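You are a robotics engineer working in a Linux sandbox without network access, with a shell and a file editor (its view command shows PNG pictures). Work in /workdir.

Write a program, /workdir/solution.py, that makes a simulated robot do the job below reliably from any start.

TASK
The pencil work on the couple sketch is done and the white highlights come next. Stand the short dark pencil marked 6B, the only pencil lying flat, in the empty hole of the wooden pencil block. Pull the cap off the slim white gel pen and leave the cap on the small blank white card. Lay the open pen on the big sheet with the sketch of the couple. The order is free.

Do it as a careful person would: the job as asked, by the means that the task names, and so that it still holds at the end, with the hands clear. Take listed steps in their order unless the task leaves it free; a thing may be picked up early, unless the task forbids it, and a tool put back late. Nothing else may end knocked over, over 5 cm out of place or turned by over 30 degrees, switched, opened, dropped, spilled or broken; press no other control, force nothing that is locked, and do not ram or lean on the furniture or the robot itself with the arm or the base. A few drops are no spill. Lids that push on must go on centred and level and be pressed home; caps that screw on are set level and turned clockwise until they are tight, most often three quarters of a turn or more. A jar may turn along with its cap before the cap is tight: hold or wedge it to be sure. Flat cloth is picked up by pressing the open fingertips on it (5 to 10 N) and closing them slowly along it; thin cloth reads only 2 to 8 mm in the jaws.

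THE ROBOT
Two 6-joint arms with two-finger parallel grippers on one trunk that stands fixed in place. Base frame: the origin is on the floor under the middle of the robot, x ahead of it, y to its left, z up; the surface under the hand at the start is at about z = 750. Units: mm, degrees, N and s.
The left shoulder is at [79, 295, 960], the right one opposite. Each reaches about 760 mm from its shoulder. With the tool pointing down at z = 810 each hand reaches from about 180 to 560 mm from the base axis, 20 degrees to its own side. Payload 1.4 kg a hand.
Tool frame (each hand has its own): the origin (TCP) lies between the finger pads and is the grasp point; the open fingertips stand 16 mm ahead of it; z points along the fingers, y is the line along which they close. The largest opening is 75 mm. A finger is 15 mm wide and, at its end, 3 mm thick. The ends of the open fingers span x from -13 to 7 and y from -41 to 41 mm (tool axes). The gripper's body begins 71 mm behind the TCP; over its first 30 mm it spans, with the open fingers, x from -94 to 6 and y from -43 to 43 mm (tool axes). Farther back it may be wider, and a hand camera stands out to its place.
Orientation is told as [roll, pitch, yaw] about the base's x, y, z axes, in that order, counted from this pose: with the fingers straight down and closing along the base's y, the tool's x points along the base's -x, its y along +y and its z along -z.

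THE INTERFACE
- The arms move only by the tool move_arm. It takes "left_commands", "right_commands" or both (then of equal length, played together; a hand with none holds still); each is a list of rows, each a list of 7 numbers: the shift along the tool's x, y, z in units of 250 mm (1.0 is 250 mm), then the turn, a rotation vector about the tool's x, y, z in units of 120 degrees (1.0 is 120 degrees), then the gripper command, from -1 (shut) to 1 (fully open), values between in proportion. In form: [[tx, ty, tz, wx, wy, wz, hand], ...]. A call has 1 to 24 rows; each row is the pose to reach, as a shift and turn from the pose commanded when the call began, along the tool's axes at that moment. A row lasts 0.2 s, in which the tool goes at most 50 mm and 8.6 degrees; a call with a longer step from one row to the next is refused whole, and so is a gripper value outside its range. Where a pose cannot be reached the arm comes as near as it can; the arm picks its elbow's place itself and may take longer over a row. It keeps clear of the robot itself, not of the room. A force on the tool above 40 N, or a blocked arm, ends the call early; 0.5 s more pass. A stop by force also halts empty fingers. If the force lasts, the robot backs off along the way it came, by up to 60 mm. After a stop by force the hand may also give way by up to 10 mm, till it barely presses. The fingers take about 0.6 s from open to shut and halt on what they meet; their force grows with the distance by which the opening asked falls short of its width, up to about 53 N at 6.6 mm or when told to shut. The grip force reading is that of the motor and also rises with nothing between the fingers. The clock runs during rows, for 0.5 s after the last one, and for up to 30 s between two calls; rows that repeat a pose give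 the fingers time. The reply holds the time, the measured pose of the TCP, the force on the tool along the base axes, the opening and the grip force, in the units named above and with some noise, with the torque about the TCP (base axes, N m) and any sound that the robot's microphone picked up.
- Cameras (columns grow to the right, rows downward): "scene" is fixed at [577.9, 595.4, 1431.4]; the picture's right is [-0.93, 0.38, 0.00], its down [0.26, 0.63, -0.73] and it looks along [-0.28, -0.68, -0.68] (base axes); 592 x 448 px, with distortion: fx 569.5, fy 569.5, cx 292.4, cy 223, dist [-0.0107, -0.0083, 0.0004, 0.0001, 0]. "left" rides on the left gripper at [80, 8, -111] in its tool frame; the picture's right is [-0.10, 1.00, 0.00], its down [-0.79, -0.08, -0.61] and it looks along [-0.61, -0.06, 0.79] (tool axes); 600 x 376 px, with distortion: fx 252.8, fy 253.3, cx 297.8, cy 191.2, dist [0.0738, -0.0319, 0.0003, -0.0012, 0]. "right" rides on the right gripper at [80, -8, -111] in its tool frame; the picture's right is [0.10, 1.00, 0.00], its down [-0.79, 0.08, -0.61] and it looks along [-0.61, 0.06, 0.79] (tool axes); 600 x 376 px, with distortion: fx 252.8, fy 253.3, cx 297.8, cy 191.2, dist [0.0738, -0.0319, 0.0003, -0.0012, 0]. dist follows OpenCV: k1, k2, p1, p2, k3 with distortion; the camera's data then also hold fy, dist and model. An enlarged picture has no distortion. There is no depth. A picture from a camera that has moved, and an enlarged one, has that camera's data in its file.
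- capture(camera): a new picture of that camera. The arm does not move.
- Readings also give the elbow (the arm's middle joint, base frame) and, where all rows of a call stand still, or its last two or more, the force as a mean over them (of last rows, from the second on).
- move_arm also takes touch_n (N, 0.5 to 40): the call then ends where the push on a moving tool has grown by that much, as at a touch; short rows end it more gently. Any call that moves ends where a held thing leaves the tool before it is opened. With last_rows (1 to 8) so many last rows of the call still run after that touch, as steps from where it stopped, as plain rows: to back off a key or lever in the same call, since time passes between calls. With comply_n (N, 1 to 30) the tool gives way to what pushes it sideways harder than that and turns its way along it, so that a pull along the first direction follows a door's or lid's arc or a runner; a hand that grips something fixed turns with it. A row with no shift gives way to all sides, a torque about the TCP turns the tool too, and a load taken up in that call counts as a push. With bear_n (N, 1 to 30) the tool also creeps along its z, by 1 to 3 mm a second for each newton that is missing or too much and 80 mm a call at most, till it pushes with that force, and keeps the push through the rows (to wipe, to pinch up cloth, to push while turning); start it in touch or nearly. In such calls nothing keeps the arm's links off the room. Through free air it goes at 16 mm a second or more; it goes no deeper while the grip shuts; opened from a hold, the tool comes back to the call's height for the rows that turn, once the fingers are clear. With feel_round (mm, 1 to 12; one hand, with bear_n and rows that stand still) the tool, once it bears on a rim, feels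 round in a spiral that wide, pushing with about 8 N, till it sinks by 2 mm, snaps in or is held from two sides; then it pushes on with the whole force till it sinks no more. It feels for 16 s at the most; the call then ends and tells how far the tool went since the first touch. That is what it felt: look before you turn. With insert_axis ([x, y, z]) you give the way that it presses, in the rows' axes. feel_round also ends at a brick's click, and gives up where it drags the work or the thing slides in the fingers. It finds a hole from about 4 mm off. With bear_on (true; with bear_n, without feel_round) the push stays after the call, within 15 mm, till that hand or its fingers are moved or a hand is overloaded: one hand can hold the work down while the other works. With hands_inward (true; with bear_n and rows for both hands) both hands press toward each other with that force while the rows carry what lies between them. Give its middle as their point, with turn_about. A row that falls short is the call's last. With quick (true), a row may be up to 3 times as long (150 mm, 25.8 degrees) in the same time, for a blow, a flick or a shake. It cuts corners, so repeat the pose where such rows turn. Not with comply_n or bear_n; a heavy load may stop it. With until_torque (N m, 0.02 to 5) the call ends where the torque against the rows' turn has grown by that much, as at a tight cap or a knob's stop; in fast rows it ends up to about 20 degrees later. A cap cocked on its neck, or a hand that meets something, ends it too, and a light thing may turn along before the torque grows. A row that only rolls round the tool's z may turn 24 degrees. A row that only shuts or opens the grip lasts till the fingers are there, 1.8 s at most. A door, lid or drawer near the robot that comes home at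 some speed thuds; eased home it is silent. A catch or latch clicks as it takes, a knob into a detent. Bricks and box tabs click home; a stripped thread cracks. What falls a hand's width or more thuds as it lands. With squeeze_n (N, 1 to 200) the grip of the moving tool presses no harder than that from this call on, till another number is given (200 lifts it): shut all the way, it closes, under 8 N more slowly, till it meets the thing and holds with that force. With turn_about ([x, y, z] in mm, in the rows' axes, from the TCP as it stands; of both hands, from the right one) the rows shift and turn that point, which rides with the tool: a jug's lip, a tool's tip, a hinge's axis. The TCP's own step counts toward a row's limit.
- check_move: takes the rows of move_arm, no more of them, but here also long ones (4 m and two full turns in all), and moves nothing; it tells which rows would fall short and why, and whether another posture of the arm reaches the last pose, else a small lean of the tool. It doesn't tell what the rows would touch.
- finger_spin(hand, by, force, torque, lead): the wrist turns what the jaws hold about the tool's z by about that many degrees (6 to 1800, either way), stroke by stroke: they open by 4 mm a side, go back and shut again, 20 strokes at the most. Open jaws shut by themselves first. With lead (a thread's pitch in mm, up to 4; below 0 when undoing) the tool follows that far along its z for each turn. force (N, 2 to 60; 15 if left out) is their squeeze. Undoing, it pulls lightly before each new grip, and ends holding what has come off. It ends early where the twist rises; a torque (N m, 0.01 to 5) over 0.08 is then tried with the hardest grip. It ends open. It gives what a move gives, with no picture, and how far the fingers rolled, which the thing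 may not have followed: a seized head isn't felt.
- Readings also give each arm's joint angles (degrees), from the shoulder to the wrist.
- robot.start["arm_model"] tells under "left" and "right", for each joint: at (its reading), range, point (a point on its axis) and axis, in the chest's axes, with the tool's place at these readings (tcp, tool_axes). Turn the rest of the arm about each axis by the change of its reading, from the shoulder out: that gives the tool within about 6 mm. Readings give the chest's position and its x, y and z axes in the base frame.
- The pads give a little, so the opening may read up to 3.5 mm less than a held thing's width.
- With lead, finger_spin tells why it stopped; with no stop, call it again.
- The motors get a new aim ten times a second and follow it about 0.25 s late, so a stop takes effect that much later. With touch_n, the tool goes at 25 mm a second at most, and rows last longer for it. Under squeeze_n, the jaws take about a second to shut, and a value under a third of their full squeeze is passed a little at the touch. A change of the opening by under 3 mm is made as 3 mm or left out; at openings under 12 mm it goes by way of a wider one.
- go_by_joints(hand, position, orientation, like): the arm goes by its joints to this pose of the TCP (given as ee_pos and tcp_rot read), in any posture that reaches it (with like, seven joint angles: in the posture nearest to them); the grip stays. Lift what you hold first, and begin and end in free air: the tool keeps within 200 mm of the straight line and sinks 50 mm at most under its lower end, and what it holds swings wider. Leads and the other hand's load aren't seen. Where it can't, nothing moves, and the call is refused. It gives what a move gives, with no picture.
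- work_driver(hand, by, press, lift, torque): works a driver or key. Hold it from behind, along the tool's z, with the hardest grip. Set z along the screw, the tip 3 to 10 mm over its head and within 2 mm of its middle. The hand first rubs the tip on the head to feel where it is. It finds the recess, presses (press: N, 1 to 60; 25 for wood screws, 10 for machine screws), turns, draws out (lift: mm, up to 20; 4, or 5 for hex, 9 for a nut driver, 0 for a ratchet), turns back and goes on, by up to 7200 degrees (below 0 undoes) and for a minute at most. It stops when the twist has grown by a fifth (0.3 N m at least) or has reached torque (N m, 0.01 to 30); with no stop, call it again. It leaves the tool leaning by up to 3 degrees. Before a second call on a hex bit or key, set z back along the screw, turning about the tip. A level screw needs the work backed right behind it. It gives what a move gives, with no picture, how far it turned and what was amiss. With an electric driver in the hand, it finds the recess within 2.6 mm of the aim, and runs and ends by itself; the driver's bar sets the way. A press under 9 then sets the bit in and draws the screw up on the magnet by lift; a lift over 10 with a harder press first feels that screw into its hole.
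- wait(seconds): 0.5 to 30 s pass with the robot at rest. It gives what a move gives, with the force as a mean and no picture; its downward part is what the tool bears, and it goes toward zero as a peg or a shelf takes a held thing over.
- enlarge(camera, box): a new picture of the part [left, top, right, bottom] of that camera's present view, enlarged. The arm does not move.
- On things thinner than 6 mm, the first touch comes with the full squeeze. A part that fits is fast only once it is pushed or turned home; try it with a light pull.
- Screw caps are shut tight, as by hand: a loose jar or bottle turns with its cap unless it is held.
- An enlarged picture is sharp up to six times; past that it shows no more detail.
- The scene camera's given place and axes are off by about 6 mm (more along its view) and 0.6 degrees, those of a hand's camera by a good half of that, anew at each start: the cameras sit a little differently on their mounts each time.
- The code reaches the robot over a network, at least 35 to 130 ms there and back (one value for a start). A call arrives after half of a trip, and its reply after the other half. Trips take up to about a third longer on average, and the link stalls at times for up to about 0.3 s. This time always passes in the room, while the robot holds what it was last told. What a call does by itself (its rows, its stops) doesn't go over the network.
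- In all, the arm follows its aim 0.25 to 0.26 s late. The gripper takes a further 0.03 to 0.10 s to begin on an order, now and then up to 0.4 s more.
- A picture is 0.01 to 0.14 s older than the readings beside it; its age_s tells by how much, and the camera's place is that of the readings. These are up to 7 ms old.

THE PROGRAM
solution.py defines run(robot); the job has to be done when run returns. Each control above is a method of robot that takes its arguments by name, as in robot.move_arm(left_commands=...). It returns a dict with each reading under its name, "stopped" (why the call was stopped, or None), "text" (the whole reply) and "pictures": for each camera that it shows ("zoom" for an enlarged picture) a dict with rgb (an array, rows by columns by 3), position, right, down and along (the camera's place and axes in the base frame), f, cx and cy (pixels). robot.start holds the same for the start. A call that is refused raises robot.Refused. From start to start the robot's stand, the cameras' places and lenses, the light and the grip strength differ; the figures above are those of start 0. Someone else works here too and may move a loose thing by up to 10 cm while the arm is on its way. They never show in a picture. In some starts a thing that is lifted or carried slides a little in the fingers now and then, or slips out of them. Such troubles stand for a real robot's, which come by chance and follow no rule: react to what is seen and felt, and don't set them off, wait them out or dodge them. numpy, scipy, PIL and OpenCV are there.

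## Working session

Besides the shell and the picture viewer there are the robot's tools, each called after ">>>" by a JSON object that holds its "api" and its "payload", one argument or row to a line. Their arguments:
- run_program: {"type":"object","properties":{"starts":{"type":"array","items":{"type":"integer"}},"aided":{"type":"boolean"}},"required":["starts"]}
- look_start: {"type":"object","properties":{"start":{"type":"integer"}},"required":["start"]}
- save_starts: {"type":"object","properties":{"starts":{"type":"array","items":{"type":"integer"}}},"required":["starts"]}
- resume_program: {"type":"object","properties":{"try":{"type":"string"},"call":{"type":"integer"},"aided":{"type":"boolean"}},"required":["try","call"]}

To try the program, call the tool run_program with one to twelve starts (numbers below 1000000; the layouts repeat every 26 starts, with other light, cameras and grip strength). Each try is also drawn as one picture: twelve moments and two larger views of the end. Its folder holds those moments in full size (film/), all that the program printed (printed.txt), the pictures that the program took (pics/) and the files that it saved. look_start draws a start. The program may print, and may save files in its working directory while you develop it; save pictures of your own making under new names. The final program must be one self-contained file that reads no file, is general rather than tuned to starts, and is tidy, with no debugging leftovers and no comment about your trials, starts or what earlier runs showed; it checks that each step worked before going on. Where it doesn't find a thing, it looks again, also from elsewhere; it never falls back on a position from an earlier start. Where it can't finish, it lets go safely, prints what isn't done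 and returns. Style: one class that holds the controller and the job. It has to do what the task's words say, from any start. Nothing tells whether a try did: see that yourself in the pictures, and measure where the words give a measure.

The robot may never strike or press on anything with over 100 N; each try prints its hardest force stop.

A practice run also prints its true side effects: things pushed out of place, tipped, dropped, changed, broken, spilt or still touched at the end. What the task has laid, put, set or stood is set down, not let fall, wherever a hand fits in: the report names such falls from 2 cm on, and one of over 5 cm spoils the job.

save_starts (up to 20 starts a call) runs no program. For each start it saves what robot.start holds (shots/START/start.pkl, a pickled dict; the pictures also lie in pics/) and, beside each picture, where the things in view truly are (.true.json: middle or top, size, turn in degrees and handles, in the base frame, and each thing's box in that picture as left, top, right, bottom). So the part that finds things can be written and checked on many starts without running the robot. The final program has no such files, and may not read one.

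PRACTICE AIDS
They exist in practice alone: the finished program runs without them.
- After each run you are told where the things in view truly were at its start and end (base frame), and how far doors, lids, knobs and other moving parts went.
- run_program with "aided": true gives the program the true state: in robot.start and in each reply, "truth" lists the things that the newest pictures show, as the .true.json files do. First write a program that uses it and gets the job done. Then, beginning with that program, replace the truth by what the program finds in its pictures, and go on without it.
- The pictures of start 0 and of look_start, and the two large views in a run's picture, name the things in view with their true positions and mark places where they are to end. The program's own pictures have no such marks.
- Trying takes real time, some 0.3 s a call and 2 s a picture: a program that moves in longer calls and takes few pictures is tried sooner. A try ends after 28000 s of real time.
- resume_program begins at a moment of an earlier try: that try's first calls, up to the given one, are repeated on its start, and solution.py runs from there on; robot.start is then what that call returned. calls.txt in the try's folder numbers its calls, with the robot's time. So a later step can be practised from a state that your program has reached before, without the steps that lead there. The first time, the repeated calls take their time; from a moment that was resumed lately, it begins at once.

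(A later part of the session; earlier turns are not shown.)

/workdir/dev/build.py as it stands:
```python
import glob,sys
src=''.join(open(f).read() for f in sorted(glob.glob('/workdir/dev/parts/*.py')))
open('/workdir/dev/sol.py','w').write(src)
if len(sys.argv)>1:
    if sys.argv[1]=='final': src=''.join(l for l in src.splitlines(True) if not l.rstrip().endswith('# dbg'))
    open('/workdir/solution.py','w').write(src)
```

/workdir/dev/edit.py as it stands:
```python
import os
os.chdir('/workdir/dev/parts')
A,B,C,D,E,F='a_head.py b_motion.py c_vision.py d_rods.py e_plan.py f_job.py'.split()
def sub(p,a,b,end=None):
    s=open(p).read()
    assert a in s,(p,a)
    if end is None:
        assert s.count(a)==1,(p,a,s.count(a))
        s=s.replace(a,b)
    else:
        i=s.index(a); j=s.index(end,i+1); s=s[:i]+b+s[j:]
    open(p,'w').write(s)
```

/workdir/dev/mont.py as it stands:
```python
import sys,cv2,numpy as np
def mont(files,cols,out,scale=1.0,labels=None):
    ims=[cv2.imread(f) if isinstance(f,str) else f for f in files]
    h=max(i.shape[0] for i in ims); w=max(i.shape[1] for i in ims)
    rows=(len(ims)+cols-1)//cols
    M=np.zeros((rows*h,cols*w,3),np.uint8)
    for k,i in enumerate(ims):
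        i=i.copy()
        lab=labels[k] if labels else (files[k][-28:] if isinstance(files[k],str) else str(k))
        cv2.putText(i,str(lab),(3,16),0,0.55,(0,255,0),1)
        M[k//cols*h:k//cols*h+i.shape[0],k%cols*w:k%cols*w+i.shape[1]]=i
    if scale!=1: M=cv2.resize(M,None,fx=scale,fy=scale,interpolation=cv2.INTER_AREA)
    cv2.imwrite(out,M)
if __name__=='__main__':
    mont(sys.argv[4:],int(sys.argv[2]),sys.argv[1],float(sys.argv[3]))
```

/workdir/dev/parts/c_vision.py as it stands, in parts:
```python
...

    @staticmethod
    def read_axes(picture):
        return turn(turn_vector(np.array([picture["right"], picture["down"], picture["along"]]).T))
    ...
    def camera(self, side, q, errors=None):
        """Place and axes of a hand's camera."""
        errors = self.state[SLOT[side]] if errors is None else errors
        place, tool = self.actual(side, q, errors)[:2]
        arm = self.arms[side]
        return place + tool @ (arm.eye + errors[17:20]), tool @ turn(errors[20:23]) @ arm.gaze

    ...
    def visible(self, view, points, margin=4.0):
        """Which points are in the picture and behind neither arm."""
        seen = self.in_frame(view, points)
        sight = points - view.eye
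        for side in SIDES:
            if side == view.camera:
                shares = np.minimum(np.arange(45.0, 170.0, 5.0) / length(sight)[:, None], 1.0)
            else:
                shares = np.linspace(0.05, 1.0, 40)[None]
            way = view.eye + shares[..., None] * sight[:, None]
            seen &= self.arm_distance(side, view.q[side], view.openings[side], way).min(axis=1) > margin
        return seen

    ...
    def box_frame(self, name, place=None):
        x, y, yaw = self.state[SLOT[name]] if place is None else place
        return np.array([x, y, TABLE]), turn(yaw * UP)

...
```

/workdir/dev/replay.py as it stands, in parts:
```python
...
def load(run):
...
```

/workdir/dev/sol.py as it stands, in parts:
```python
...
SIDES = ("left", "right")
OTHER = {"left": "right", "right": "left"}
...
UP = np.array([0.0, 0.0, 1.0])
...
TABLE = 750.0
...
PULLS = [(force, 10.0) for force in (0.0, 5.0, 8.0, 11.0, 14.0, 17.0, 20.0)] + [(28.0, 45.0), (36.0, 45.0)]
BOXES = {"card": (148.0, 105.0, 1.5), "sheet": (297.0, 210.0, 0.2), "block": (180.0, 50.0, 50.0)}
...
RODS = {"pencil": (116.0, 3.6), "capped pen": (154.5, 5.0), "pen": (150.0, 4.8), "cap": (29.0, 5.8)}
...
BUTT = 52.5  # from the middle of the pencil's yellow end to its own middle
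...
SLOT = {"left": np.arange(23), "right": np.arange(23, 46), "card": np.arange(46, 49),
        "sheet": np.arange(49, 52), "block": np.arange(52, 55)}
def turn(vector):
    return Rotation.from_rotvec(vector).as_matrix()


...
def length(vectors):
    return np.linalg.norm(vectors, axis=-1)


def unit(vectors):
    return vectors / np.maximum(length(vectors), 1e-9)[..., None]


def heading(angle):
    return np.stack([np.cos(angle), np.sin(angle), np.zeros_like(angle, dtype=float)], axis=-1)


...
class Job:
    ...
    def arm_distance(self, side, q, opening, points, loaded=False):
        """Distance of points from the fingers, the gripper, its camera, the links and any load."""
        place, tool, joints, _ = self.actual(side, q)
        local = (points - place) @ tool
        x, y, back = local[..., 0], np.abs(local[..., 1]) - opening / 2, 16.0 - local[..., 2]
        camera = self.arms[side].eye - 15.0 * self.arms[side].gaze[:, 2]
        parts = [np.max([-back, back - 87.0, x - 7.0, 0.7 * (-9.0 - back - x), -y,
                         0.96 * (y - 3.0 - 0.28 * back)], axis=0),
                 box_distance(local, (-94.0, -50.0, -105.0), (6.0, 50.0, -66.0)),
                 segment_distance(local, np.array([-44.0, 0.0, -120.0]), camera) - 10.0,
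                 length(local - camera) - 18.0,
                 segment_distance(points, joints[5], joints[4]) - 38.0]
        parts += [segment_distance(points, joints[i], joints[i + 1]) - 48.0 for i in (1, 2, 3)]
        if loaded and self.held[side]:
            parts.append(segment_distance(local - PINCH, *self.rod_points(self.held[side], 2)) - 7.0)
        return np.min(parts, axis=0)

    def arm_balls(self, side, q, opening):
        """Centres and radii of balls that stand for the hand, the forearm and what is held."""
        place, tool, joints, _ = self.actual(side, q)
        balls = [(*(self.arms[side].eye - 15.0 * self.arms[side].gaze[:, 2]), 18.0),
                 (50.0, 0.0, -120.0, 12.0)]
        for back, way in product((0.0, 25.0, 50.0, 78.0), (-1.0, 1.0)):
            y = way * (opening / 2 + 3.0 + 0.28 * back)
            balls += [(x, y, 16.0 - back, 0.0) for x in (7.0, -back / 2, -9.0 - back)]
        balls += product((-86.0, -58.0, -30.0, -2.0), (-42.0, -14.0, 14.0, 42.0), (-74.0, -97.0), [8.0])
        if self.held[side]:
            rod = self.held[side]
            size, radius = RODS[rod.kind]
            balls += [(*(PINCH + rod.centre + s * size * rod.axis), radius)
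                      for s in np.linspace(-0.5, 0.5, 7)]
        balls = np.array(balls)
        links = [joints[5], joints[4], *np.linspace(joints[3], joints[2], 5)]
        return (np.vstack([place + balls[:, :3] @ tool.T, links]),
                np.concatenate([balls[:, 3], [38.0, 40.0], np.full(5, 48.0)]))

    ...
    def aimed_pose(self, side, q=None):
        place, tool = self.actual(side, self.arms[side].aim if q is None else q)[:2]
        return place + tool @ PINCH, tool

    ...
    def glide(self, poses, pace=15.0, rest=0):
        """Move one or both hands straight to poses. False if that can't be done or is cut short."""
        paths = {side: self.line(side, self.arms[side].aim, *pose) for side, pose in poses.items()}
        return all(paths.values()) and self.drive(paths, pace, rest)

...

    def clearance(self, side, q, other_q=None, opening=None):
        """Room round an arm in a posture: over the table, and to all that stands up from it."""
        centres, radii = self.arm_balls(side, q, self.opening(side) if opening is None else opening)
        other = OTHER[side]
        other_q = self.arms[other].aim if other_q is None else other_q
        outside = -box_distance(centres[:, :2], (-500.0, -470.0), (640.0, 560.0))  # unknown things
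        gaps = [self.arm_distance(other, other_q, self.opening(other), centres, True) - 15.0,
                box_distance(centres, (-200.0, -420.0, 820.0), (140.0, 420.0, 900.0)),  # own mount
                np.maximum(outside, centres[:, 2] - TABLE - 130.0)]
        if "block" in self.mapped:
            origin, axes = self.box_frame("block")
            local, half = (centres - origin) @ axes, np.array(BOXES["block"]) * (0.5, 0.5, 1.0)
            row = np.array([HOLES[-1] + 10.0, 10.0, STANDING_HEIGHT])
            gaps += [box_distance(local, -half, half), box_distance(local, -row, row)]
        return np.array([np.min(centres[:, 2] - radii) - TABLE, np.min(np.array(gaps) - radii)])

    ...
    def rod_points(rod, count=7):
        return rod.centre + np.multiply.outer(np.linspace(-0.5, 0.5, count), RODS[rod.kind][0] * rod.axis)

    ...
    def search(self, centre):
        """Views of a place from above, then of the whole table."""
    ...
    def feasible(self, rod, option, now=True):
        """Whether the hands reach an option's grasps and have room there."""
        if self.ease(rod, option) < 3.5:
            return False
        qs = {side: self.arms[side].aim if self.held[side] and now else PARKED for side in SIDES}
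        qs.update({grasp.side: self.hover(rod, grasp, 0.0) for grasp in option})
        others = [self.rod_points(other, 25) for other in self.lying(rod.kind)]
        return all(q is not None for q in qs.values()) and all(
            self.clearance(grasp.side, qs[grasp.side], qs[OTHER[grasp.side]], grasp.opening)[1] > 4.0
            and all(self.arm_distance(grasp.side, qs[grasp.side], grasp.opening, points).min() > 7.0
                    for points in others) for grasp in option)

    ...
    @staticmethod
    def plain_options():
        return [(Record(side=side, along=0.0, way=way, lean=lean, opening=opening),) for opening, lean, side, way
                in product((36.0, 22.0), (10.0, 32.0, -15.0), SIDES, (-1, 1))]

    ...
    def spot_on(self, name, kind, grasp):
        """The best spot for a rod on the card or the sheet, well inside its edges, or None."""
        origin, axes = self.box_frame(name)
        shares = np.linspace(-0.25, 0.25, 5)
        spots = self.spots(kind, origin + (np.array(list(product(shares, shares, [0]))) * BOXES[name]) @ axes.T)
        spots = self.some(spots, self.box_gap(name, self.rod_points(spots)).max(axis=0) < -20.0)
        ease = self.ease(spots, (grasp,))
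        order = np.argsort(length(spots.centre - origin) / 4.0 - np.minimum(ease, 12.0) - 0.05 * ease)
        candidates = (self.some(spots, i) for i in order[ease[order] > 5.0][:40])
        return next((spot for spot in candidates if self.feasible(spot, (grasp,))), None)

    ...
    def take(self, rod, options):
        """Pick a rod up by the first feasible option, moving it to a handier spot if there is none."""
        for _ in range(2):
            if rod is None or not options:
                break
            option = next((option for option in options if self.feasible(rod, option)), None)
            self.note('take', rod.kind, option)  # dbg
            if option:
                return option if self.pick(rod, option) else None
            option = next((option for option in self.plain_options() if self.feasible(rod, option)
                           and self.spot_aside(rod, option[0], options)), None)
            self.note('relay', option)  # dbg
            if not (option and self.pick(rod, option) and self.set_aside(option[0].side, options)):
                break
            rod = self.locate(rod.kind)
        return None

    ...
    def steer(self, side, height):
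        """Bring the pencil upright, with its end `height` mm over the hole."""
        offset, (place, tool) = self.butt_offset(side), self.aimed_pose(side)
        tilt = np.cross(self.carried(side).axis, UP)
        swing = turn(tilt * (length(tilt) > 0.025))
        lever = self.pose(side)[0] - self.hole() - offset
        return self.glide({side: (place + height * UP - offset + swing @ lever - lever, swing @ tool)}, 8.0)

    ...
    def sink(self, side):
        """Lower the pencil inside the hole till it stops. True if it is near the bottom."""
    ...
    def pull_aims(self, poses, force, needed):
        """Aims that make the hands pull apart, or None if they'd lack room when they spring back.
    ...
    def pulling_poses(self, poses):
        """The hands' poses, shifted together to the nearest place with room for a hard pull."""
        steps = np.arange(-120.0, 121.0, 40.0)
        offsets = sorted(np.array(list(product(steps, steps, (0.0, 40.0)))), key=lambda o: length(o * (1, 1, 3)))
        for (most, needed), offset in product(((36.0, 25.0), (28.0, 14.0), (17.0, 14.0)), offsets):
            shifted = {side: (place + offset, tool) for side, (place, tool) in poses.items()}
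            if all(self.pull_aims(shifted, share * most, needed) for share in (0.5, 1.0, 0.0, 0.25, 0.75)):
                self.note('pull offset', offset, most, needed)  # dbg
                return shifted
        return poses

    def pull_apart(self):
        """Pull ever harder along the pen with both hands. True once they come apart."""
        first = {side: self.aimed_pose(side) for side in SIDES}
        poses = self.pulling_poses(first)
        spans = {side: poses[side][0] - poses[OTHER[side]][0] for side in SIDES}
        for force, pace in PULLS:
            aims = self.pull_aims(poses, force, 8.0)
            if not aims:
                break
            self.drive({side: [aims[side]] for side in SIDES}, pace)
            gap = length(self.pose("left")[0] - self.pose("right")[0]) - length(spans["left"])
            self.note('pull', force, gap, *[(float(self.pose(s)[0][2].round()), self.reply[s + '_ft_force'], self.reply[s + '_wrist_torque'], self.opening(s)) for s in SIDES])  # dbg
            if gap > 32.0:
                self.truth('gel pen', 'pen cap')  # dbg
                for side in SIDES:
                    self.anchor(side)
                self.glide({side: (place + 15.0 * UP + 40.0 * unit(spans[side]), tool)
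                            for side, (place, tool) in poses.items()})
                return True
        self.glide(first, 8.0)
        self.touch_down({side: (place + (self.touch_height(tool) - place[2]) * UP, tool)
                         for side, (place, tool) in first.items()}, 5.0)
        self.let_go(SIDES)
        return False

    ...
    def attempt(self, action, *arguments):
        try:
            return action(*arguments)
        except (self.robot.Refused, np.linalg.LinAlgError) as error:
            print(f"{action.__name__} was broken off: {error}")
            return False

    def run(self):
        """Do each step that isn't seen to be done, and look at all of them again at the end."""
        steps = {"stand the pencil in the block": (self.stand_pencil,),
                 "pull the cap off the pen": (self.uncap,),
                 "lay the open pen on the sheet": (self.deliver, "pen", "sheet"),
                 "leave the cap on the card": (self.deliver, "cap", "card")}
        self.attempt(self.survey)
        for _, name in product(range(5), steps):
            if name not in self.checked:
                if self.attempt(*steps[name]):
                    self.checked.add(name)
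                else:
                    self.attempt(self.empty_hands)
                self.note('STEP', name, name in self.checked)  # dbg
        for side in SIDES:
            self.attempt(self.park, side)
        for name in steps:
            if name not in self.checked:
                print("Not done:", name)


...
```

View /workdir/runs/017_start128/film.png

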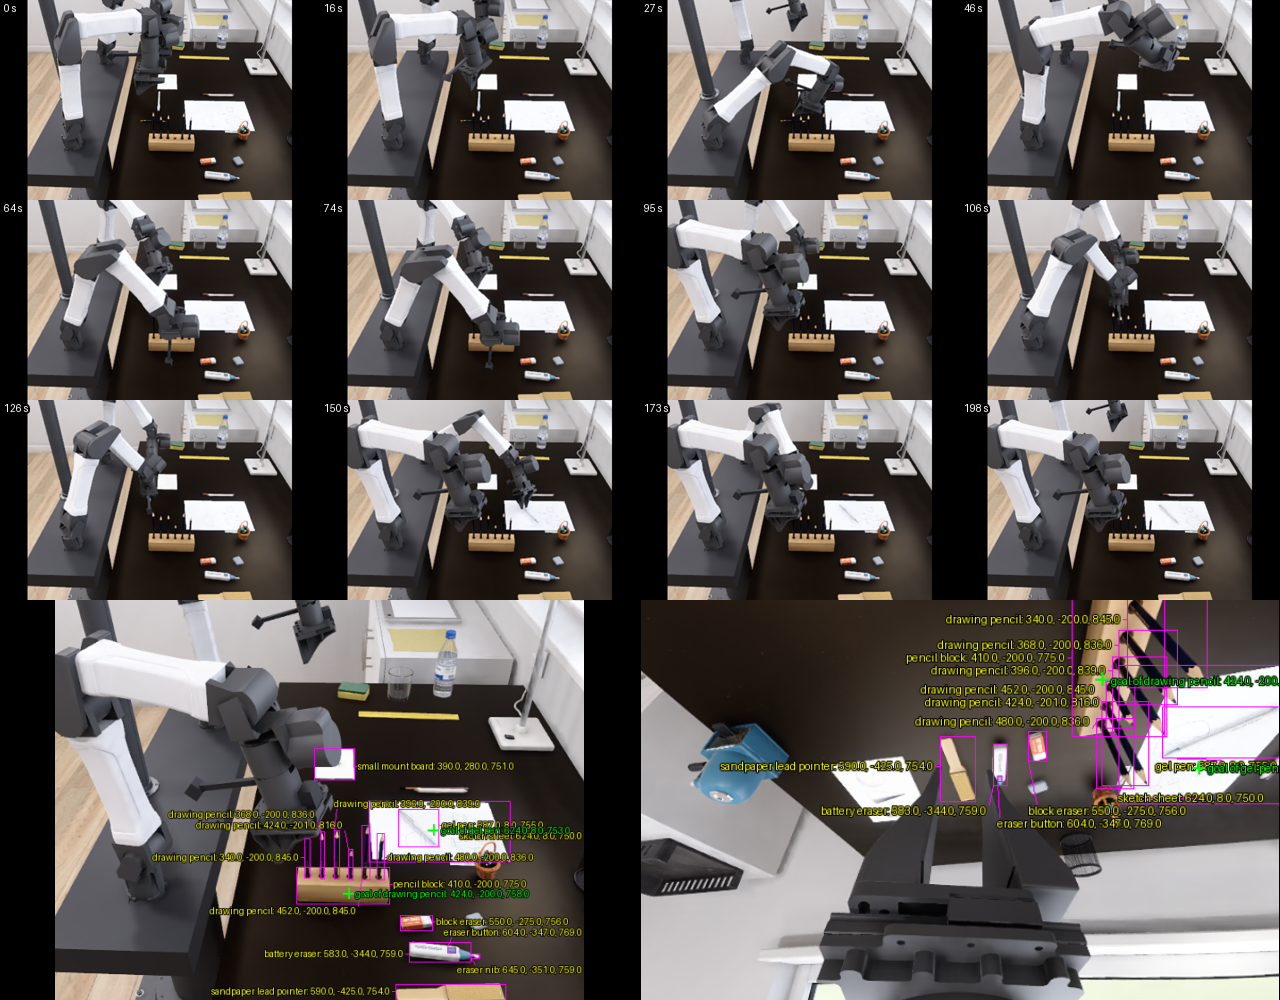

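```bash
cd /workdir && python3 dev/mont.py /tmp/m.png 2 1.0 runs/017_start128/v042_l.png runs/017_start128/v045_l.png; grep -n "pull\|CUT" runs/017_start128/log.txt runs/017_start127/log.txt runs/017_start77001/log.txt | cut -c1-260
```

```text
runs/017_start128/log.txt:133:113 #35 pull offset [-40.  40.   0.] 36.00 25.00
runs/017_start128/log.txt:134:115 #35 pull 0.00 -1.07 (785.0, [2.1, -2.2, -3.2], [0.04, -0.03, 0.09], 7.7) (785.0, [3.0, 3.2, -1.2], [0.02, 0.08, 0.01], 11.7)
runs/017_start128/log.txt:135:116 #35 pull 5.00 4.28 (799.0, [-2.0, -6.1, -1.8], [-0.07, -0.07, 0.05], 7.7) (798.0, [-0.6, 2.3, -1.2], [0.16, -0.01, 0.03], 11.7)
runs/017_start128/log.txt:136:118 #35 pull 8.00 6.56 (816.0, [0.3, -6.5, -2.9], [-0.17, -0.12, -0.05], 7.7) (816.0, [2.2, 8.2, -0.7], [0.14, 0.01, -0.02], 11.7)
runs/017_start128/log.txt:137:119 #35 pull 11.00 7.64 (833.0, [-0.5, -10.4, -1.9], [-0.08, -0.14, 0.03], 7.7) (832.0, [1.0, 10.7, -1.8], [0.17, 0.02, -0.06], 11.7)
runs/017_start128/log.txt:138:120 #35 pull 14.00 9.30 (847.0, [0.3, -13.1, -2.8], [-0.19, -0.1, 0.03], 7.7) (847.0, [1.5, 13.1, -1.1], [0.23, -0.05, -0.05], 11.7)
runs/017_start128/log.txt:139:121 #35 pull 17.00 10.45 (861.0, [-0.7, -15.0, -2.4], [-0.23, -0.15, -0.02], 7.7) (860.0, [2.7, 16.9, -1.1], [0.3, 0.01, 0.03], 11.7)
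runs/017_start128/log.txt:140:122 #35 CUT stopped in row 2 (right hand): the arm was blocked; the commanded pose is now the measured one ['heard: pop', 'stops so far: 1', 'stopped in row 2 (right hand): the arm was blocked; the commanded pose is now the measur
runs/017_start128/log.txt:141:122 #35 pull 20.00 36.31 (870.0, [-3.7, 0.2, -0.8], [-0.04, 0.0, -0.01], 7.7) (866.0, [-0.6, -0.1, -0.7], [0.07, -0.02, 0.0], 11.7)
runs/017_start128/log.txt:149:138 #35 STEP pull the cap off the pen True
runs/017_start128/log.txt:199:187 #44 STEP pull the cap off the pen True
runs/017_start127/log.txt:163:127 #49 pull offset [-40.  40.   0.] 36.00 25.00
runs/017_start127/log.txt:164:128 #49 pull 0.00 1.00 (784.0, [1.6, -1.1, -1.9], [-0.02, -0.03, -0.01], 8.0) (784.0, [0.6, 0.3, -1.5], [0.01, 0.06, 0.06], 12.2)
runs/017_start127/log.txt:165:130 #49 pull 5.00 6.04 (796.0, [-3.4, -4.8, -0.3], [-0.1, -0.04, -0.01], 8.0) (796.0, [-1.9, 2.4, -1.5], [0.18, -0.04, 0.07], 12.2)
runs/017_start127/log.txt:166:131 #49 pull 8.00 7.71 (813.0, [0.6, -6.4, -1.9], [-0.22, -0.02, -0.05], 8.0) (812.0, [1.8, 8.2, -2.5], [0.24, -0.07, 0.06], 12.2)
runs/017_start127/log.txt:167:132 #49 pull 11.00 9.49 (829.0, [0.6, -9.5, -2.3], [-0.12, 0.0, -0.05], 8.0) (828.0, [-0.5, 11.6, -3.4], [0.22, -0.11, 0.03], 12.2)
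runs/017_start127/log.txt:168:133 #49 pull 14.00 10.98 (844.0, [-0.8, -14.6, -2.0], [-0.16, -0.02, -0.01], 8.0) (843.0, [0.7, 12.9, -1.1], [0.21, -0.06, 0.05], 12.2)
runs/017_start127/log.txt:169:134 #49 pull 17.00 12.08 (859.0, [0.4, -14.0, -2.4], [-0.32, -0.06, -0.03], 8.0) (857.0, [2.3, 16.8, -1.6], [0.26, -0.08, 0.05], 12.2)
runs/017_start127/log.txt:170:135 #49 pull 20.00 13.65 (871.0, [0.5, -16.3, -2.5], [-0.28, -0.07, -0.05], 8.0) (869.0, [4.1, 19.6, -2.2], [0.34, -0.05, 0.09], 12.2)
runs/017_start127/log.txt:171:136 #49 pull 28.00 262.64 (875.0, [-3.0, 0.2, -2.9], [-0.05, -0.05, -0.05], 8.0) (853.0, [1.7, 1.4, -2.9], [0.05, -0.01, 0.02], 12.2)
runs/017_start127/log.txt:177:150 #49 STEP pull the cap off the pen True
runs/017_start127/log.txt:233:200 #58 STEP pull the cap off the pen True
runs/017_start77001/log.txt:122:118 #27 pull offset [-40.  40.   0.] 36.00 25.00
runs/017_start77001/log.txt:123:120 #27 pull 0.00 0.39 (790.0, [2.8, -0.2, -1.5], [0.06, -0.09, 0.05], 7.8) (791.0, [-5.0, -6.1, 2.3], [0.04, 0.02, -0.11], 11.8)
runs/017_start77001/log.txt:124:122 #27 pull 5.00 3.83 (807.0, [0.2, -5.4, -2.6], [0.04, -0.05, 0.11], 7.8) (805.0, [0.2, 5.1, -1.9], [0.15, -0.1, -0.04], 11.8)
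runs/017_start77001/log.txt:125:123 #27 pull 8.00 5.99 (828.0, [0.0, -5.9, -2.3], [0.0, -0.08, 0.03], 7.8) (825.0, [-1.4, 5.8, -1.1], [0.21, -0.05, 0.04], 11.8)
runs/017_start77001/log.txt:126:124 #27 pull 11.00 6.96 (846.0, [4.5, -7.2, -3.0], [-0.16, -0.15, 0.02], 7.8) (843.0, [-0.4, 9.3, -2.1], [0.32, 0.01, 0.08], 11.8)
runs/017_start77001/log.txt:127:126 #27 pull 14.00 8.34 (863.0, [1.5, -12.3, -1.9], [-0.03, -0.19, 0.08], 7.8) (859.0, [0.6, 15.9, -0.2], [0.3, 0.02, -0.01], 11.8)
runs/017_start77001/log.txt:128:127 #27 pull 17.00 9.22 (878.0, [2.2, -14.4, -2.9], [0.0, -0.24, 0.01], 7.8) (874.0, [-1.1, 13.7, -1.7], [0.4, -0.01, 0.12], 11.8)
runs/017_start77001/log.txt:129:128 #27 pull 20.00 10.40 (891.0, [0.4, -14.5, -3.3], [-0.34, -0.25, 0.05], 7.8) (887.0, [-0.2, 20.7, -0.4], [0.37, -0.02, -0.01], 11.8)
runs/017_start77001/log.txt:130:129 #27 pull 28.00 263.73 (904.0, [3.3, -0.8, -2.1], [-0.05, -0.07, 0.08], 7.8) (866.0, [-2.5, -4.4, -1.1], [0.1, 0.03, 0.08], 11.8)
runs/017_start77001/log.txt:136:144 #27 STEP pull the cap off the pen True
runs/017_start77001/log.txt:185:197 #37 STEP pull the cap off the pen True
```

View /tmp/m.png

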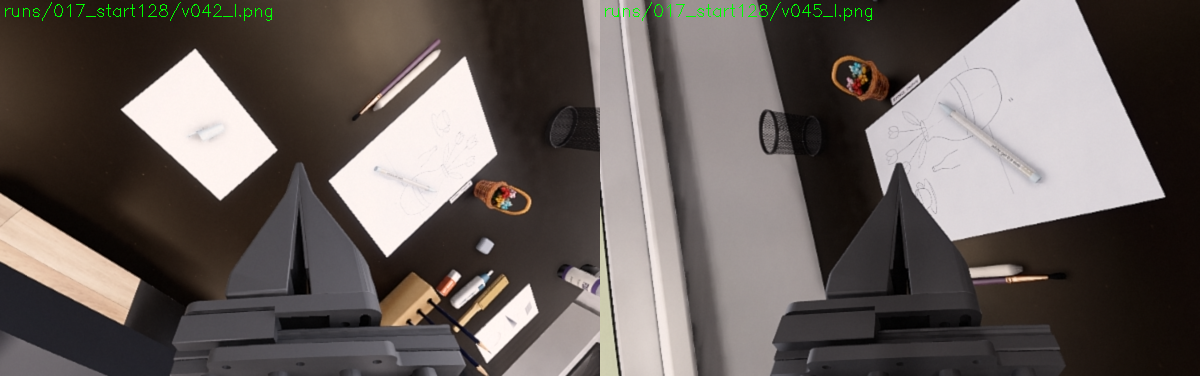

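```bash
cd /workdir/dev && nproc && cat > mock.py <<'EOF'
"""Kinematic mock: is the plan feasible when one thing has been moved?"""
import os
os.environ['OMP_NUM_THREADS']=os.environ['OPENBLAS_NUM_THREADS']='1'
import sys,pickle,copy,time,traceback
from multiprocessing import Pool
from replay import *
cv2.setNumThreads(1)
class Mock(Job):
    def note(self,*a):
        with np.printoptions(precision=0,suppress=True,linewidth=200):
            self.lines.append(' '.join(str(x) for x in a))
    def drive(self,paths,pace=35.0,rest=0):
        for s,p in paths.items(): self.arms[s].aim=np.array(p[-1])
        return True
    def joints(self,side): return self.arms[side].aim
    def opening(self,side):
        g=self.arms[side].grip
        return max(g,7.0) if self.held[side] else g
    def look(self,camera): return Record(camera=camera,boxes=set(BOXES))
    def locate(self,*kinds):
        for v in self.search(next(self.rods[k].centre for k in kinds if k in self.rods)):
            r=next(self.rods[k] for k in kinds if k in self.rods)
            r.axis=unit(r.axis*(1,1,0)); r.centre=r.centre*(1,1,0)+(TABLE+RODS[r.kind][1])*UP
            return r
    def refit(self,view,rod): return rod
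    def touch_down(self,poses,clear): return self.glide({s:(p-10*UP,t) for s,(p,t) in poses.items()}) and self.glide(poses)
    def learn_touch(self,side): pass
    def paper_under(self,*a): return True
    def close_views(self,side,w): return [Record(eye=self.camera(s,self.arms[s].aim)[0]) for s in (side,OTHER[side])]
    def align_on_hole(self,*a): return True
    def sight_butt(self,view,p,reach): return unit(p.centre-BUTT*p.axis-view.eye)
    def insert(self,side):
        self.stood=bool(self.steer(side,7.0) and self.sink(side)); return self.stood
    def pencil_stands(self):
        if self.stood: self.rods.pop('pencil',None)
        return self.stood
    def pull_apart(self):
        first={s:self.aimed_pose(s) for s in SIDES}; poses=self.pulling_poses(first)
        self.most=0
        for f,_ in PULLS:
            if not self.pull_aims(poses,f,8.0): break
            self.most=f
        self.glide(poses)
        spans={s:poses[s][0]-poses[OTHER[s]][0] for s in SIDES}
        self.glide({s:(p+15*UP+40*unit(spans[s]),t) for s,(p,t) in poses.items()})
        return True
RUNS=['017_start122','017_start121',None]
def base(run):
    job,get=load(run); get(10,False) if False else None
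    shots=pickle.load(open('/workdir/runs/'+run+'/shots.pkl','rb'))[0]
    n=next(i for i,s in enumerate(shots) if len(pickle.loads(s[6])[0])==2)
    get(n+1,False)
    for s in SIDES: job.arms[s].aim=job.joints(s); job.arms[s].grip=0.0
    job.__class__=Mock; job.lines=[]; job.stood=False; job.most=None
    job.robot=Record(Refused=KeyboardInterrupt,start={})
    job.survey=lambda:None
    return job
def foot(job,name):
    if name in BOXES:
        o,a=job.box_frame(name); s=np.linspace(-.5,.5,15)
        return o+(np.array(list(product(s,s,[0])))*BOXES[name])@a.T
    return job.rod_points(job.rods[name],20)
def one(arg):
    run,name,seed=arg
    job=base(run); rng=np.random.default_rng(seed)
    names=['pencil','capped pen','card','sheet','block']
    st,rods=job.state.copy(),copy.deepcopy(job.rods)
    while True:
        job.state,job.rods=st.copy(),copy.deepcopy(rods)
        d=heading(np.array(rng.uniform(0,6.283)))*rng.uniform(30,100); a=np.radians(rng.uniform(-ROT,ROT))
        if name in BOXES: job.state[SLOT[name]]+=(d[0],d[1],a)
        else: job.rods[name].centre=job.rods[name].centre+d; job.rods[name].axis=turn(a*UP)@job.rods[name].axis
        f=foot(job,name)
        if f[:,0].min()>185 and all(cKDTree(foot(job,o)[:,:2]).query(f[:,:2])[0].min()>15 for o in names if o!=name): break
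    where=f.mean(axis=0)[:2].round(); t=time.time()
    import io,contextlib
    out=io.StringIO()
    try:
        with contextlib.redirect_stdout(out): job.run()
    except Exception: out.write(traceback.format_exc())
    ev=[l[:60] for l in job.lines if l.startswith(('NO','relay')) or l.startswith('STEP') and 'False' in l or l.startswith('set aside') and 'None' in l]
    open(f'/tmp/mock_{run[-3:]}_{name[:3]}_{seed}.txt','w').write('\n'.join(job.lines))
    return f"{run[-3:]} {name} {seed} d={d[:2].round()} a={np.degrees(a):.0f} at {where} pull={job.most} {time.time()-t:.0f}s held={[s for s in SIDES if job.held[s]]} ev={len(ev)} {sorted(set(e[:22] for e in ev))} {out.getvalue()!r}"
if __name__=='__main__':
    ROT=float(sys.argv[1]); n=int(sys.argv[2]); runs=sys.argv[3].split(','); names=sys.argv[4].split(',')
    with Pool(os.cpu_count()) as p:
        for r in p.imap(one,[(r,m,s) for r in runs for m in names for s in range(n)]): print(r,flush=True)
EOF
for d in ../runs/016*; do echo -n "$d "; grep -m1 " map " $d/log.txt | grep -o "'pencil': array([^)]*)"; done; python3 build.py; timeout 500 python3 mock.py 25 2 017_start122 pencil,block
```

```text
2
../runs/016_start108 'pencil': array([280.4,   2.9, 753.6])
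../runs/016_start109 'pencil': array([336.6, -54.3, 753.6])
../runs/016_start110 'pencil': array([337. ,  52.1, 753.6])
../runs/016_start111 'pencil': array([281.1,   0.5, 753.6])
../runs/016_start112 'pencil': array([337. , -50.5, 753.6])
../runs/016_start113 'pencil': array([331.6,  45.5, 753.6])
../runs/016_start114 'pencil': array([284.5,   3.3, 753.6])
../runs/016_start115 'pencil': array([337.5, -50.7, 753.6])
../runs/016_start116 'pencil': array([334. ,  50.4, 753.6])
../runs/016_start117 'pencil': array([272.3,  -3.9, 753.6])
../runs/016_start118 'pencil': array([329.1, -52.3, 753.6])
../runs/016_start119 'pencil': array([279.2,  -0.8, 753.6])
122 pencil 0 d=[-32. -37.] a=-23 at [302. -84.] pull=36.0 14s held=[] ev=1 ['relay (namespace(side='] ''
122 pencil 1 d=[ 49. -16.] a=-4 at [383. -63.] pull=36.0 14s held=[] ev=1 ['relay (namespace(side='] ''
122 block 0 d=[-32. -37.] a=-23 at [ 383. -229.] pull=36.0 10s held=[] ev=0 [] ''
122 block 1 d=[-96.  -7.] a=-18 at [ 319. -199.] pull=36.0 10s held=[] ev=0 [] ''
```

```bash
cd /workdir/dev && python3 mock.py 25 12 "017_start122,017_start121,016_start113" "pencil,block,capped pen,card,sheet" > /tmp/mock1.txt; wc -l /tmp/mock1.txt
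```

```text
Still running in the background as job /tmp/bash_jobs.1000/1cdde72499e2 (pid 4684).
```

```bash
sleep 100; wc -l /tmp/mock1.txt; grep -v "pull=36.0 [0-9]*s held=\[\] ev=[01] \(\[\]\|\['relay (namespace(side='\]\) ''" /tmp/mock1.txt | cut -c1-330
```

```text
171 /tmp/mock1.txt
122 pencil 8 d=[ 22. -88.] a=-5 at [ 355. -135.] pull=36.0 17s held=[] ev=10 ['STEP stand the pencil ', 'relay None'] 'Not done: stand the pencil in the block\n'
122 block 8 d=[-46.  88.] a=-9 at [ 369. -104.] pull=8.0 27s held=[] ev=15 ['STEP lay the open pen ', 'STEP leave the cap on ', 'STEP pull the cap off ', 'STEP stand the pencil ', 'relay (namespace(side=', 'relay None', 'set aside left None'] 'Not done: stand the pencil in the block\n'
122 capped pen 4 d=[ 62. -23.] a=24 at [404.  79.] pull=28.0 13s held=[] ev=0 [] ''
122 sheet 1 d=[ 49. -16.] a=-4 at [673.   5.] pull=36.0 89s held=[] ev=5 ['STEP lay the open pen '] 'Not done: lay the open pen on the sheet\n'
122 sheet 4 d=[ 62. -23.] a=24 at [685.  -2.] pull=36.0 90s held=[] ev=5 ['STEP lay the open pen '] 'Not done: lay the open pen on the sheet\n'
122 sheet 10 d=[ 43. -12.] a=16 at [667.   9.] pull=36.0 85s held=[] ev=5 ['STEP lay the open pen '] 'Not done: lay the open pen on the sheet\n'
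122 sheet 11 d=[45. 47.] a=5 at [669.  68.] pull=36.0 88s held=[] ev=5 ['STEP lay the open pen '] 'Not done: lay the open pen on the sheet\n'
121 pencil 8 d=[ 22. -88.] a=-5 at [312. -90.] pull=36.0 14s held=[] ev=10 ['STEP stand the pencil ', 'relay None'] 'Not done: stand the pencil in the block\n'
121 block 8 d=[-46.  88.] a=-9 at [318. -60.] pull=None 44s held=[] ev=35 ['STEP lay the open pen ', 'STEP leave the cap on ', 'STEP pull the cap off ', 'STEP stand the pencil ', 'relay (namespace(side=', 'relay None', 'set aside left None'] 'Not done: stand the pencil in the block\nNot done: pull the cap off the pen\nNot done: 
121 capped pen 1 d=[-96.  -7.] a=-18 at [209. 139.] pull=36.0 18s held=[] ev=5 ['STEP lay the open pen ', 'STEP leave the cap on ', 'STEP pull the cap off ', 'relay (namespace(side=', 'set aside right None'] ''
121 capped pen 8 d=[-46.  88.] a=-9 at [259. 234.] pull=36.0 13s held=[] ev=1 ['set aside right None'] ''
121 card 9 d=[ 34. -36.] a=5 at [380. 291.] pull=36.0 3s held=[] ev=1 ['NO ROOM right [ 59.  7'] ''
113 pencil 5 d=[ 29. -81.] a=1 at [361. -36.] pull=36.0 16s held=[] ev=10 ['STEP stand the pencil ', 'relay None'] 'Not done: stand the pencil in the block\n'
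113 pencil 8 d=[ 22. -88.] a=-5 at [353. -43.] pull=36.0 16s held=[] ev=10 ['STEP stand the pencil ', 'relay None'] 'Not done: stand the pencil in the block\n'
113 block 1 d=[-96.  -7.] a=-18 at [ 316. -106.] pull=28.0 11s held=[] ev=0 [] ''
113 block 8 d=[-46.  88.] a=-9 at [366. -11.] pull=None 41s held=[] ev=35 ['STEP lay the open pen ', 'STEP leave the cap on ', 'STEP pull the cap off ', 'STEP stand the pencil ', 'relay (namespace(side=', 'relay None', 'set aside left None'] 'Not done: stand the pencil in the block\nNot done: pull the cap off the pen\nNot done: 
113 capped pen 1 d=[-96.  -7.] a=-18 at [251. 186.] pull=36.0 13s held=[] ev=1 ['set aside right None'] ''
113 capped pen 4 d=[ 62. -23.] a=24 at [409. 171.] pull=None 39s held=[] ev=25 ['STEP lay the open pen ', 'STEP leave the cap on ', 'STEP pull the cap off ', 'relay (namespace(side=', 'set aside left None'] 'Not done: stand the pencil in the block\nNot done: pull the cap off the pen\nNot done: lay the open pen on the sheet\nNot 
113 capped pen 5 d=[-28.  18.] a=-23 at [319. 212.] pull=None 37s held=[] ev=25 ['STEP lay the open pen ', 'STEP leave the cap on ', 'STEP pull the cap off ', 'relay (namespace(side=', 'set aside left None'] 'Not done: stand the pencil in the block\nNot done: pull the cap off the pen\nNot done: lay the open pen on the sheet\nNot
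113 capped pen 7 d=[87.  3.] a=15 at [435. 197.] pull=None 39s held=[] ev=25 ['STEP lay the open pen ', 'STEP leave the cap on ', 'STEP pull the cap off ', 'relay (namespace(side=', 'set aside left None'] 'Not done: stand the pencil in the block\nNot done: pull the cap off the pen\nNot done: lay the open pen on the sheet\nNot do
113 capped pen 8 d=[-46.  88.] a=-9 at [301. 281.] pull=None 36s held=[] ev=25 ['STEP lay the open pen ', 'STEP leave the cap on ', 'STEP pull the cap off ', 'relay (namespace(side=', 'set aside left None'] 'Not done: stand the pencil in the block\nNot done: pull the cap off the pen\nNot done: lay the open pen on the sheet\nNot 
113 capped pen 10 d=[ 43. -12.] a=16 at [390. 181.] pull=28.0 11s held=[] ev=0 [] ''
113 capped pen 11 d=[40.  7.] a=21 at [387. 201.] pull=None 37s held=[] ev=25 ['STEP lay the open pen ', 'STEP leave the cap on ', 'STEP pull the cap off ', 'relay (namespace(side=', 'set aside left None'] 'Not done: stand the pencil in the block\nNot done: pull the cap off the pen\nNot done: lay the open pen on the sheet\nNot d
113 sheet 1 d=[ 49. -16.] a=-4 at [674.  92.] pull=36.0 99s held=[] ev=5 ['STEP lay the open pen '] 'Not done: stand the pencil in the block\nNot done: pull the cap off the pen\nNot done: lay the open pen on the sheet\n'
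```

```bash
cd /workdir/dev && cat > /tmp/b.py <<'EOF'
import sys; sys.path.insert(0,'/workdir/dev')
from mock import *
ims=[]
for run in ['016_start113','016_start110','016_start116','017_start122','017_start121','017_start123']:
    job=base(run)
    nx=len(np.arange(160.0, 620.0, 12.0))
    im=(job.bare.reshape(nx,-1)[::-1,::-1]*200).astype(np.uint8)
    im=cv2.cvtColor(cv2.resize(im,None,fx=6,fy=6,interpolation=0),cv2.COLOR_GRAY2BGR)
    for n in ['pencil','capped pen','card','sheet','block']:
        for p in foot(job,n): cv2.circle(im,(int((554-p[1])/2),int((622-p[0])/2)),1,(0,0,255),-1)
    cv2.putText(im,run,(3,14),0,.5,(0,255,0)); ims.append(cv2.copyMakeBorder(im,2,2,2,2,0,value=(255,0,0)))
cv2.imwrite('/tmp/m.png',np.vstack([np.hstack(ims[i:i+2]) for i in (0,2,4)]))
EOF
python3 /tmp/b.py; tail -9 /tmp/mock1.txt | cut -c1-200
```

```text
113 card 7 d=[ 8. 50.] a=19 at [397. 428.] pull=36.0 10s held=[] ev=0 [] ''
113 card 8 d=[-46.  88.] a=-9 at [343. 465.] pull=36.0 10s held=[] ev=0 [] ''
113 card 9 d=[ 34. -36.] a=5 at [423. 341.] pull=36.0 10s held=[] ev=0 [] ''
113 card 10 d=[ 43. -12.] a=16 at [432. 365.] pull=36.0 10s held=[] ev=0 [] ''
113 card 11 d=[45. 47.] a=5 at [434. 424.] pull=36.0 11s held=[] ev=0 [] ''
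113 sheet 0 d=[-32. -37.] a=-23 at [593.  72.] pull=36.0 10s held=[] ev=0 [] ''
113 sheet 1 d=[ 49. -16.] a=-4 at [674.  92.] pull=36.0 99s held=[] ev=5 ['STEP lay the open pen '] 'Not done: stand the pencil in the block\nNot done: pull the cap off the pen\nNot done: lay the open
113 sheet 2 d=[-4. 51.] a=16 at [621. 160.] pull=36.0 10s held=[] ev=0 [] ''
113 sheet 3 d=[40. 24.] a=15 at [665. 133.] pull=36.0 108s held=[] ev=5 ['STEP lay the open pen '] 'Not done: lay the open pen on the sheet\n'
```

View /tmp/m.png

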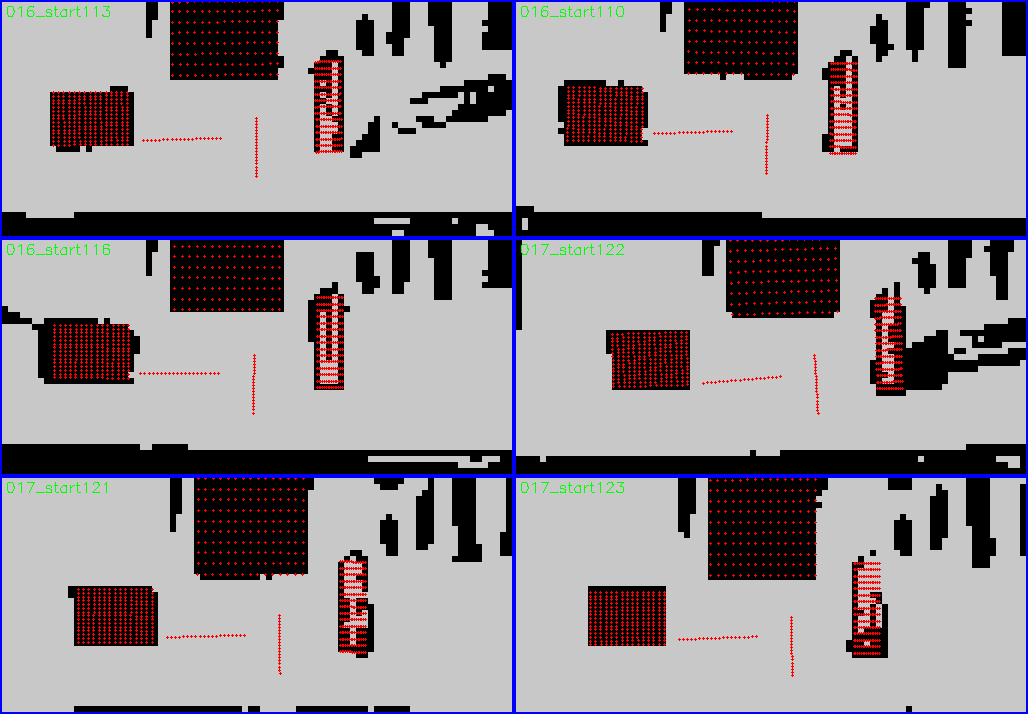

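```bash
cd /workdir/dev && kill -- -$(cat /tmp/bash_jobs.1000/1cdde72499e2/pid) 2>/dev/null; cat > /tmp/e.py <<'EOF'
import sys; sys.path.insert(0,'/workdir/dev')
from edit import *
sub(A,'''    def arm_balls(self, side, q, opening):
        """Centres and radii of balls that stand for the hand, the forearm and what is held."""''','''    def arm_balls(self, side, q, opening, loaded):
        """Centres and radii of balls that stand for the hand, the forearm and any load."""''')
sub(A,'''        if self.held[side]:
            rod = self.held[side]
            size''','''        if loaded and self.held[side]:
            rod = self.held[side]
            size''')
sub(B,'other_q=None, opening=None):','other_q=None, opening=None, loaded=True):')
sub(B,'self.opening(side) if opening is None else opening)','self.opening(side) if opening is None else opening, loaded)')
sub(B,'centres, True) - 15.0','centres, loaded) - 15.0')
sub(E,'qs[OTHER[grasp.side]], grasp.opening)[1]','qs[OTHER[grasp.side]], grasp.opening, now)[1]')
sub(E,'''have room there."""''','''have room there, now or later with empty hands."""''')
sub(E,'''        shares = np.linspace(-0.25, 0.25, 5)
        spots = self.spots(kind, origin + (np.array(list(product(shares, shares, [0]))) * BOXES[name]) @ axes.T)
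''','''        shares = np.array(list(product(np.linspace(-0.4, 0.4, 7), np.linspace(-0.25, 0.25, 5), [0.0])))
        spots = self.spots(kind, origin + (shares * BOXES[name]) @ axes.T)
''')
sub(F,'''        self.attempt(self.survey)
''','''        self.attempt(self.survey)
        once_done = set()
        for closing, name in product([False] * 5 + [True], steps):
            if name in self.checked or closing and name not in once_done:
                continue
            if self.attempt(*steps[name]):
                self.checked.add(name)
                once_done.add(name)
            else:
                self.attempt(self.empty_hands)
            self.note('STEP', name, name in self.checked)  # dbg
''','''        for side in SIDES:
            self.attempt(self.park''')
EOF
python3 /tmp/e.py && python3 build.py && cd .. && python3 - <<'EOF'
import glob,re,numpy as np
for f in sorted(glob.glob('runs/01[567]*/log.txt')):
    s=open(f).read(); m=re.search(r" map .*",s).group(0); out=[]
    for k in ('pencil','capped pen'):
        a=re.search("'%s': array\(\[([^\]]*)"%k,m)
        b=re.search("located %s \[([^\]]*)"%k,s)
        if a and b: out.append(round(np.linalg.norm(np.array(a.group(1).split(','),float)-np.array(b.group(1).split(),float))))
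        else: out.append(None)
    print(f[14:-8],out,end='; ')
EOF
cd dev; python3 mock.py 25 12 "017_start121,016_start113" "capped pen" | cut -c1-250
```

```text
100 [10, 8]; 104 [7, 7]; 105 [1, 8]; 107 [2, 6]; 108 [11, 6]; 109 [2, 4]; 110 [6, 11]; 111 [6, 2]; 112 [11, 3]; 113 [4, 6]; 114 [11, 7]; 115 [13, 20]; 116 [6, 7]; 117 [1, 9]; 118 [1, 2]; 119 [4, 1]; 120 [16, 8]; 121 [6, 2]; 122 [3, 8]; 123 [3, 1]; 124 [20, 18]; 125 [6, 2]; 126 [6, 6]; 127 [4, 2]; 128 [3, 5]; 129 [14, 5]; 5003 [14, 8]; 77001 [16, 3]; 121 capped pen 0 d=[-32. -37.] a=-23 at [273. 109.] pull=36.0 10s held=[] ev=0 [] ''
121 capped pen 1 d=[-96.  -7.] a=-18 at [209. 139.] pull=36.0 15s held=[] ev=1 ['relay (namespace(side='] ''
121 capped pen 2 d=[-38. -58.] a=-17 at [267.  88.] pull=36.0 11s held=[] ev=0 [] ''
121 capped pen 3 d=[-32. -18.] a=-3 at [273. 128.] pull=36.0 10s held=[] ev=0 [] ''
121 capped pen 4 d=[ 62. -23.] a=24 at [367. 123.] pull=36.0 10s held=[] ev=0 [] ''
121 capped pen 5 d=[-28.  18.] a=-23 at [277. 164.] pull=36.0 10s held=[] ev=0 [] ''
121 capped pen 6 d=[-52. -13.] a=-7 at [253. 133.] pull=36.0 10s held=[] ev=0 [] ''
121 capped pen 7 d=[87.  3.] a=15 at [393. 149.] pull=36.0 10s held=[] ev=0 [] ''
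121 capped pen 8 d=[-46.  88.] a=-9 at [259. 234.] pull=36.0 7s held=[] ev=1 ['set aside right None'] ''
121 capped pen 9 d=[ 34. -36.] a=5 at [340. 109.] pull=36.0 11s held=[] ev=0 [] ''
121 capped pen 10 d=[ 43. -12.] a=16 at [348. 134.] pull=36.0 10s held=[] ev=0 [] ''
121 capped pen 11 d=[40.  7.] a=21 at [345. 153.] pull=36.0 10s held=[] ev=0 [] ''
113 capped pen 0 d=[-32. -37.] a=-23 at [315. 157.] pull=36.0 10s held=[] ev=0 [] ''
113 capped pen 1 d=[-96.  -7.] a=-18 at [251. 186.] pull=36.0 13s held=[] ev=1 ['set aside right None'] ''
113 capped pen 2 d=[-38. -58.] a=-17 at [309. 136.] pull=36.0 9s held=[] ev=0 [] ''
113 capped pen 3 d=[-32. -18.] a=-3 at [315. 176.] pull=36.0 9s held=[] ev=0 [] ''
113 capped pen 4 d=[ 62. -23.] a=24 at [409. 171.] pull=17.0 17s held=[] ev=1 ['relay (namespace(side='] ''
113 capped pen 5 d=[-28.  18.] a=-23 at [319. 212.] pull=36.0 14s held=[] ev=1 ['relay (namespace(side='] ''
113 capped pen 6 d=[-52. -13.] a=-7 at [295. 181.] pull=36.0 10s held=[] ev=0 [] ''
113 capped pen 7 d=[87.  3.] a=15 at [435. 197.] pull=36.0 14s held=[] ev=1 ['relay (namespace(side='] ''
113 capped pen 8 d=[-46.  88.] a=-9 at [301. 281.] pull=20.0 14s held=[] ev=1 ['relay (namespace(side='] ''
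113 capped pen 9 d=[ 34. -36.] a=5 at [382. 157.] pull=36.0 11s held=[] ev=0 [] ''
113 capped pen 10 d=[ 43. -12.] a=16 at [390. 181.] pull=28.0 11s held=[] ev=0 [] ''
113 capped pen 11 d=[40.  7.] a=21 at [387. 201.] pull=17.0 18s held=[] ev=1 ['relay (namespace(side='] ''<stdin>:5: SyntaxWarning: invalid escape sequence '\('
<stdin>:6: SyntaxWarning: invalid escape sequence '\['
```

```bash
cd /workdir/dev && cat > /tmp/e.py <<'EOF'
import sys; sys.path.insert(0,'/workdir/dev')
from edit import *
sub(E,'''    def plain_options():
''','''    def plain_options(places=(0.0,)):
        return [(Record(side=side, along=along, way=way, lean=lean, opening=opening),)
                for along, opening, lean, side, way
                in product(places, (36.0, 22.0), (10.0, 32.0, -15.0), SIDES, (-1, 1))]

''','''    @staticmethod
    def spots''')
sub(E,'''            option = next((option for option in self.plain_options() if self.feasible(rod, option)
''','''            relays = self.plain_options(RODS[rod.kind][0] * np.array([0.0, -0.35, 0.3]))
            option = next((option for option in relays if self.feasible(rod, option)
''')
sub(F,'''        """The hands' poses, shifted together''','''        """The hands' poses, moved together to the nearest place with room for a hard pull."""
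        steps, middle = np.arange(-120.0, 121.0, 40.0), (poses["left"][0] + poses["right"][0]) / 2
        moves = np.array(list(product(steps, steps, (0.0, 40.0), (0.0, -0.35, 0.35))))
        moves = moves[np.argsort(length(moves * (1, 1, 3, 300)), kind="stable")]
        for (most, needed), move in product(((36.0, 25.0), (28.0, 14.0), (17.0, 14.0)), moves):
            swing = turn(move[3] * UP)
            moved = {side: (middle + move[:3] + swing @ (place - middle), swing @ tool)
                     for side, (place, tool) in poses.items()}
            if all(self.pull_aims(moved, share * most, needed) for share in (0.5, 1.0, 0.0, 0.25, 0.75)):
                self.note('pull offset', move, most, needed)  # dbg
                return moved
        return poses

''','''    def pull_apart''')
sub(F,'''        for force, pace in PULLS:
            aims = self.pull_aims(poses, force, 8.0)
''','''        for force, pace in PULLS if self.glide(poses, 10.0) else []:
            aims = self.pull_aims(poses, force, 8.0)
''')
EOF
python3 /tmp/e.py && python3 build.py && timeout 570 python3 mock.py 25 12 "017_start122,016_start113" "capped pen,pencil,sheet" > /tmp/mock2.txt; wc -l /tmp/mock2.txt;  grep -v "pull=36.0 [0-9]*s held=\[\] ev=[01] \(\[\]\|\['relay (namespace(side='\]\) ''" /tmp/mock2.txt | cut -c1-330
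```

```text
72 /tmp/mock2.txt
113 capped pen 1 d=[-96.  -7.] a=-18 at [251. 186.] pull=36.0 13s held=[] ev=1 ['set aside right None'] ''
113 pencil 5 d=[ 29. -81.] a=1 at [361. -36.] pull=36.0 19s held=[] ev=10 ['STEP stand the pencil ', 'relay None'] 'Not done: stand the pencil in the block\n'
113 pencil 8 d=[ 22. -88.] a=-5 at [353. -43.] pull=36.0 18s held=[] ev=10 ['STEP stand the pencil ', 'relay None'] 'Not done: stand the pencil in the block\n'
```

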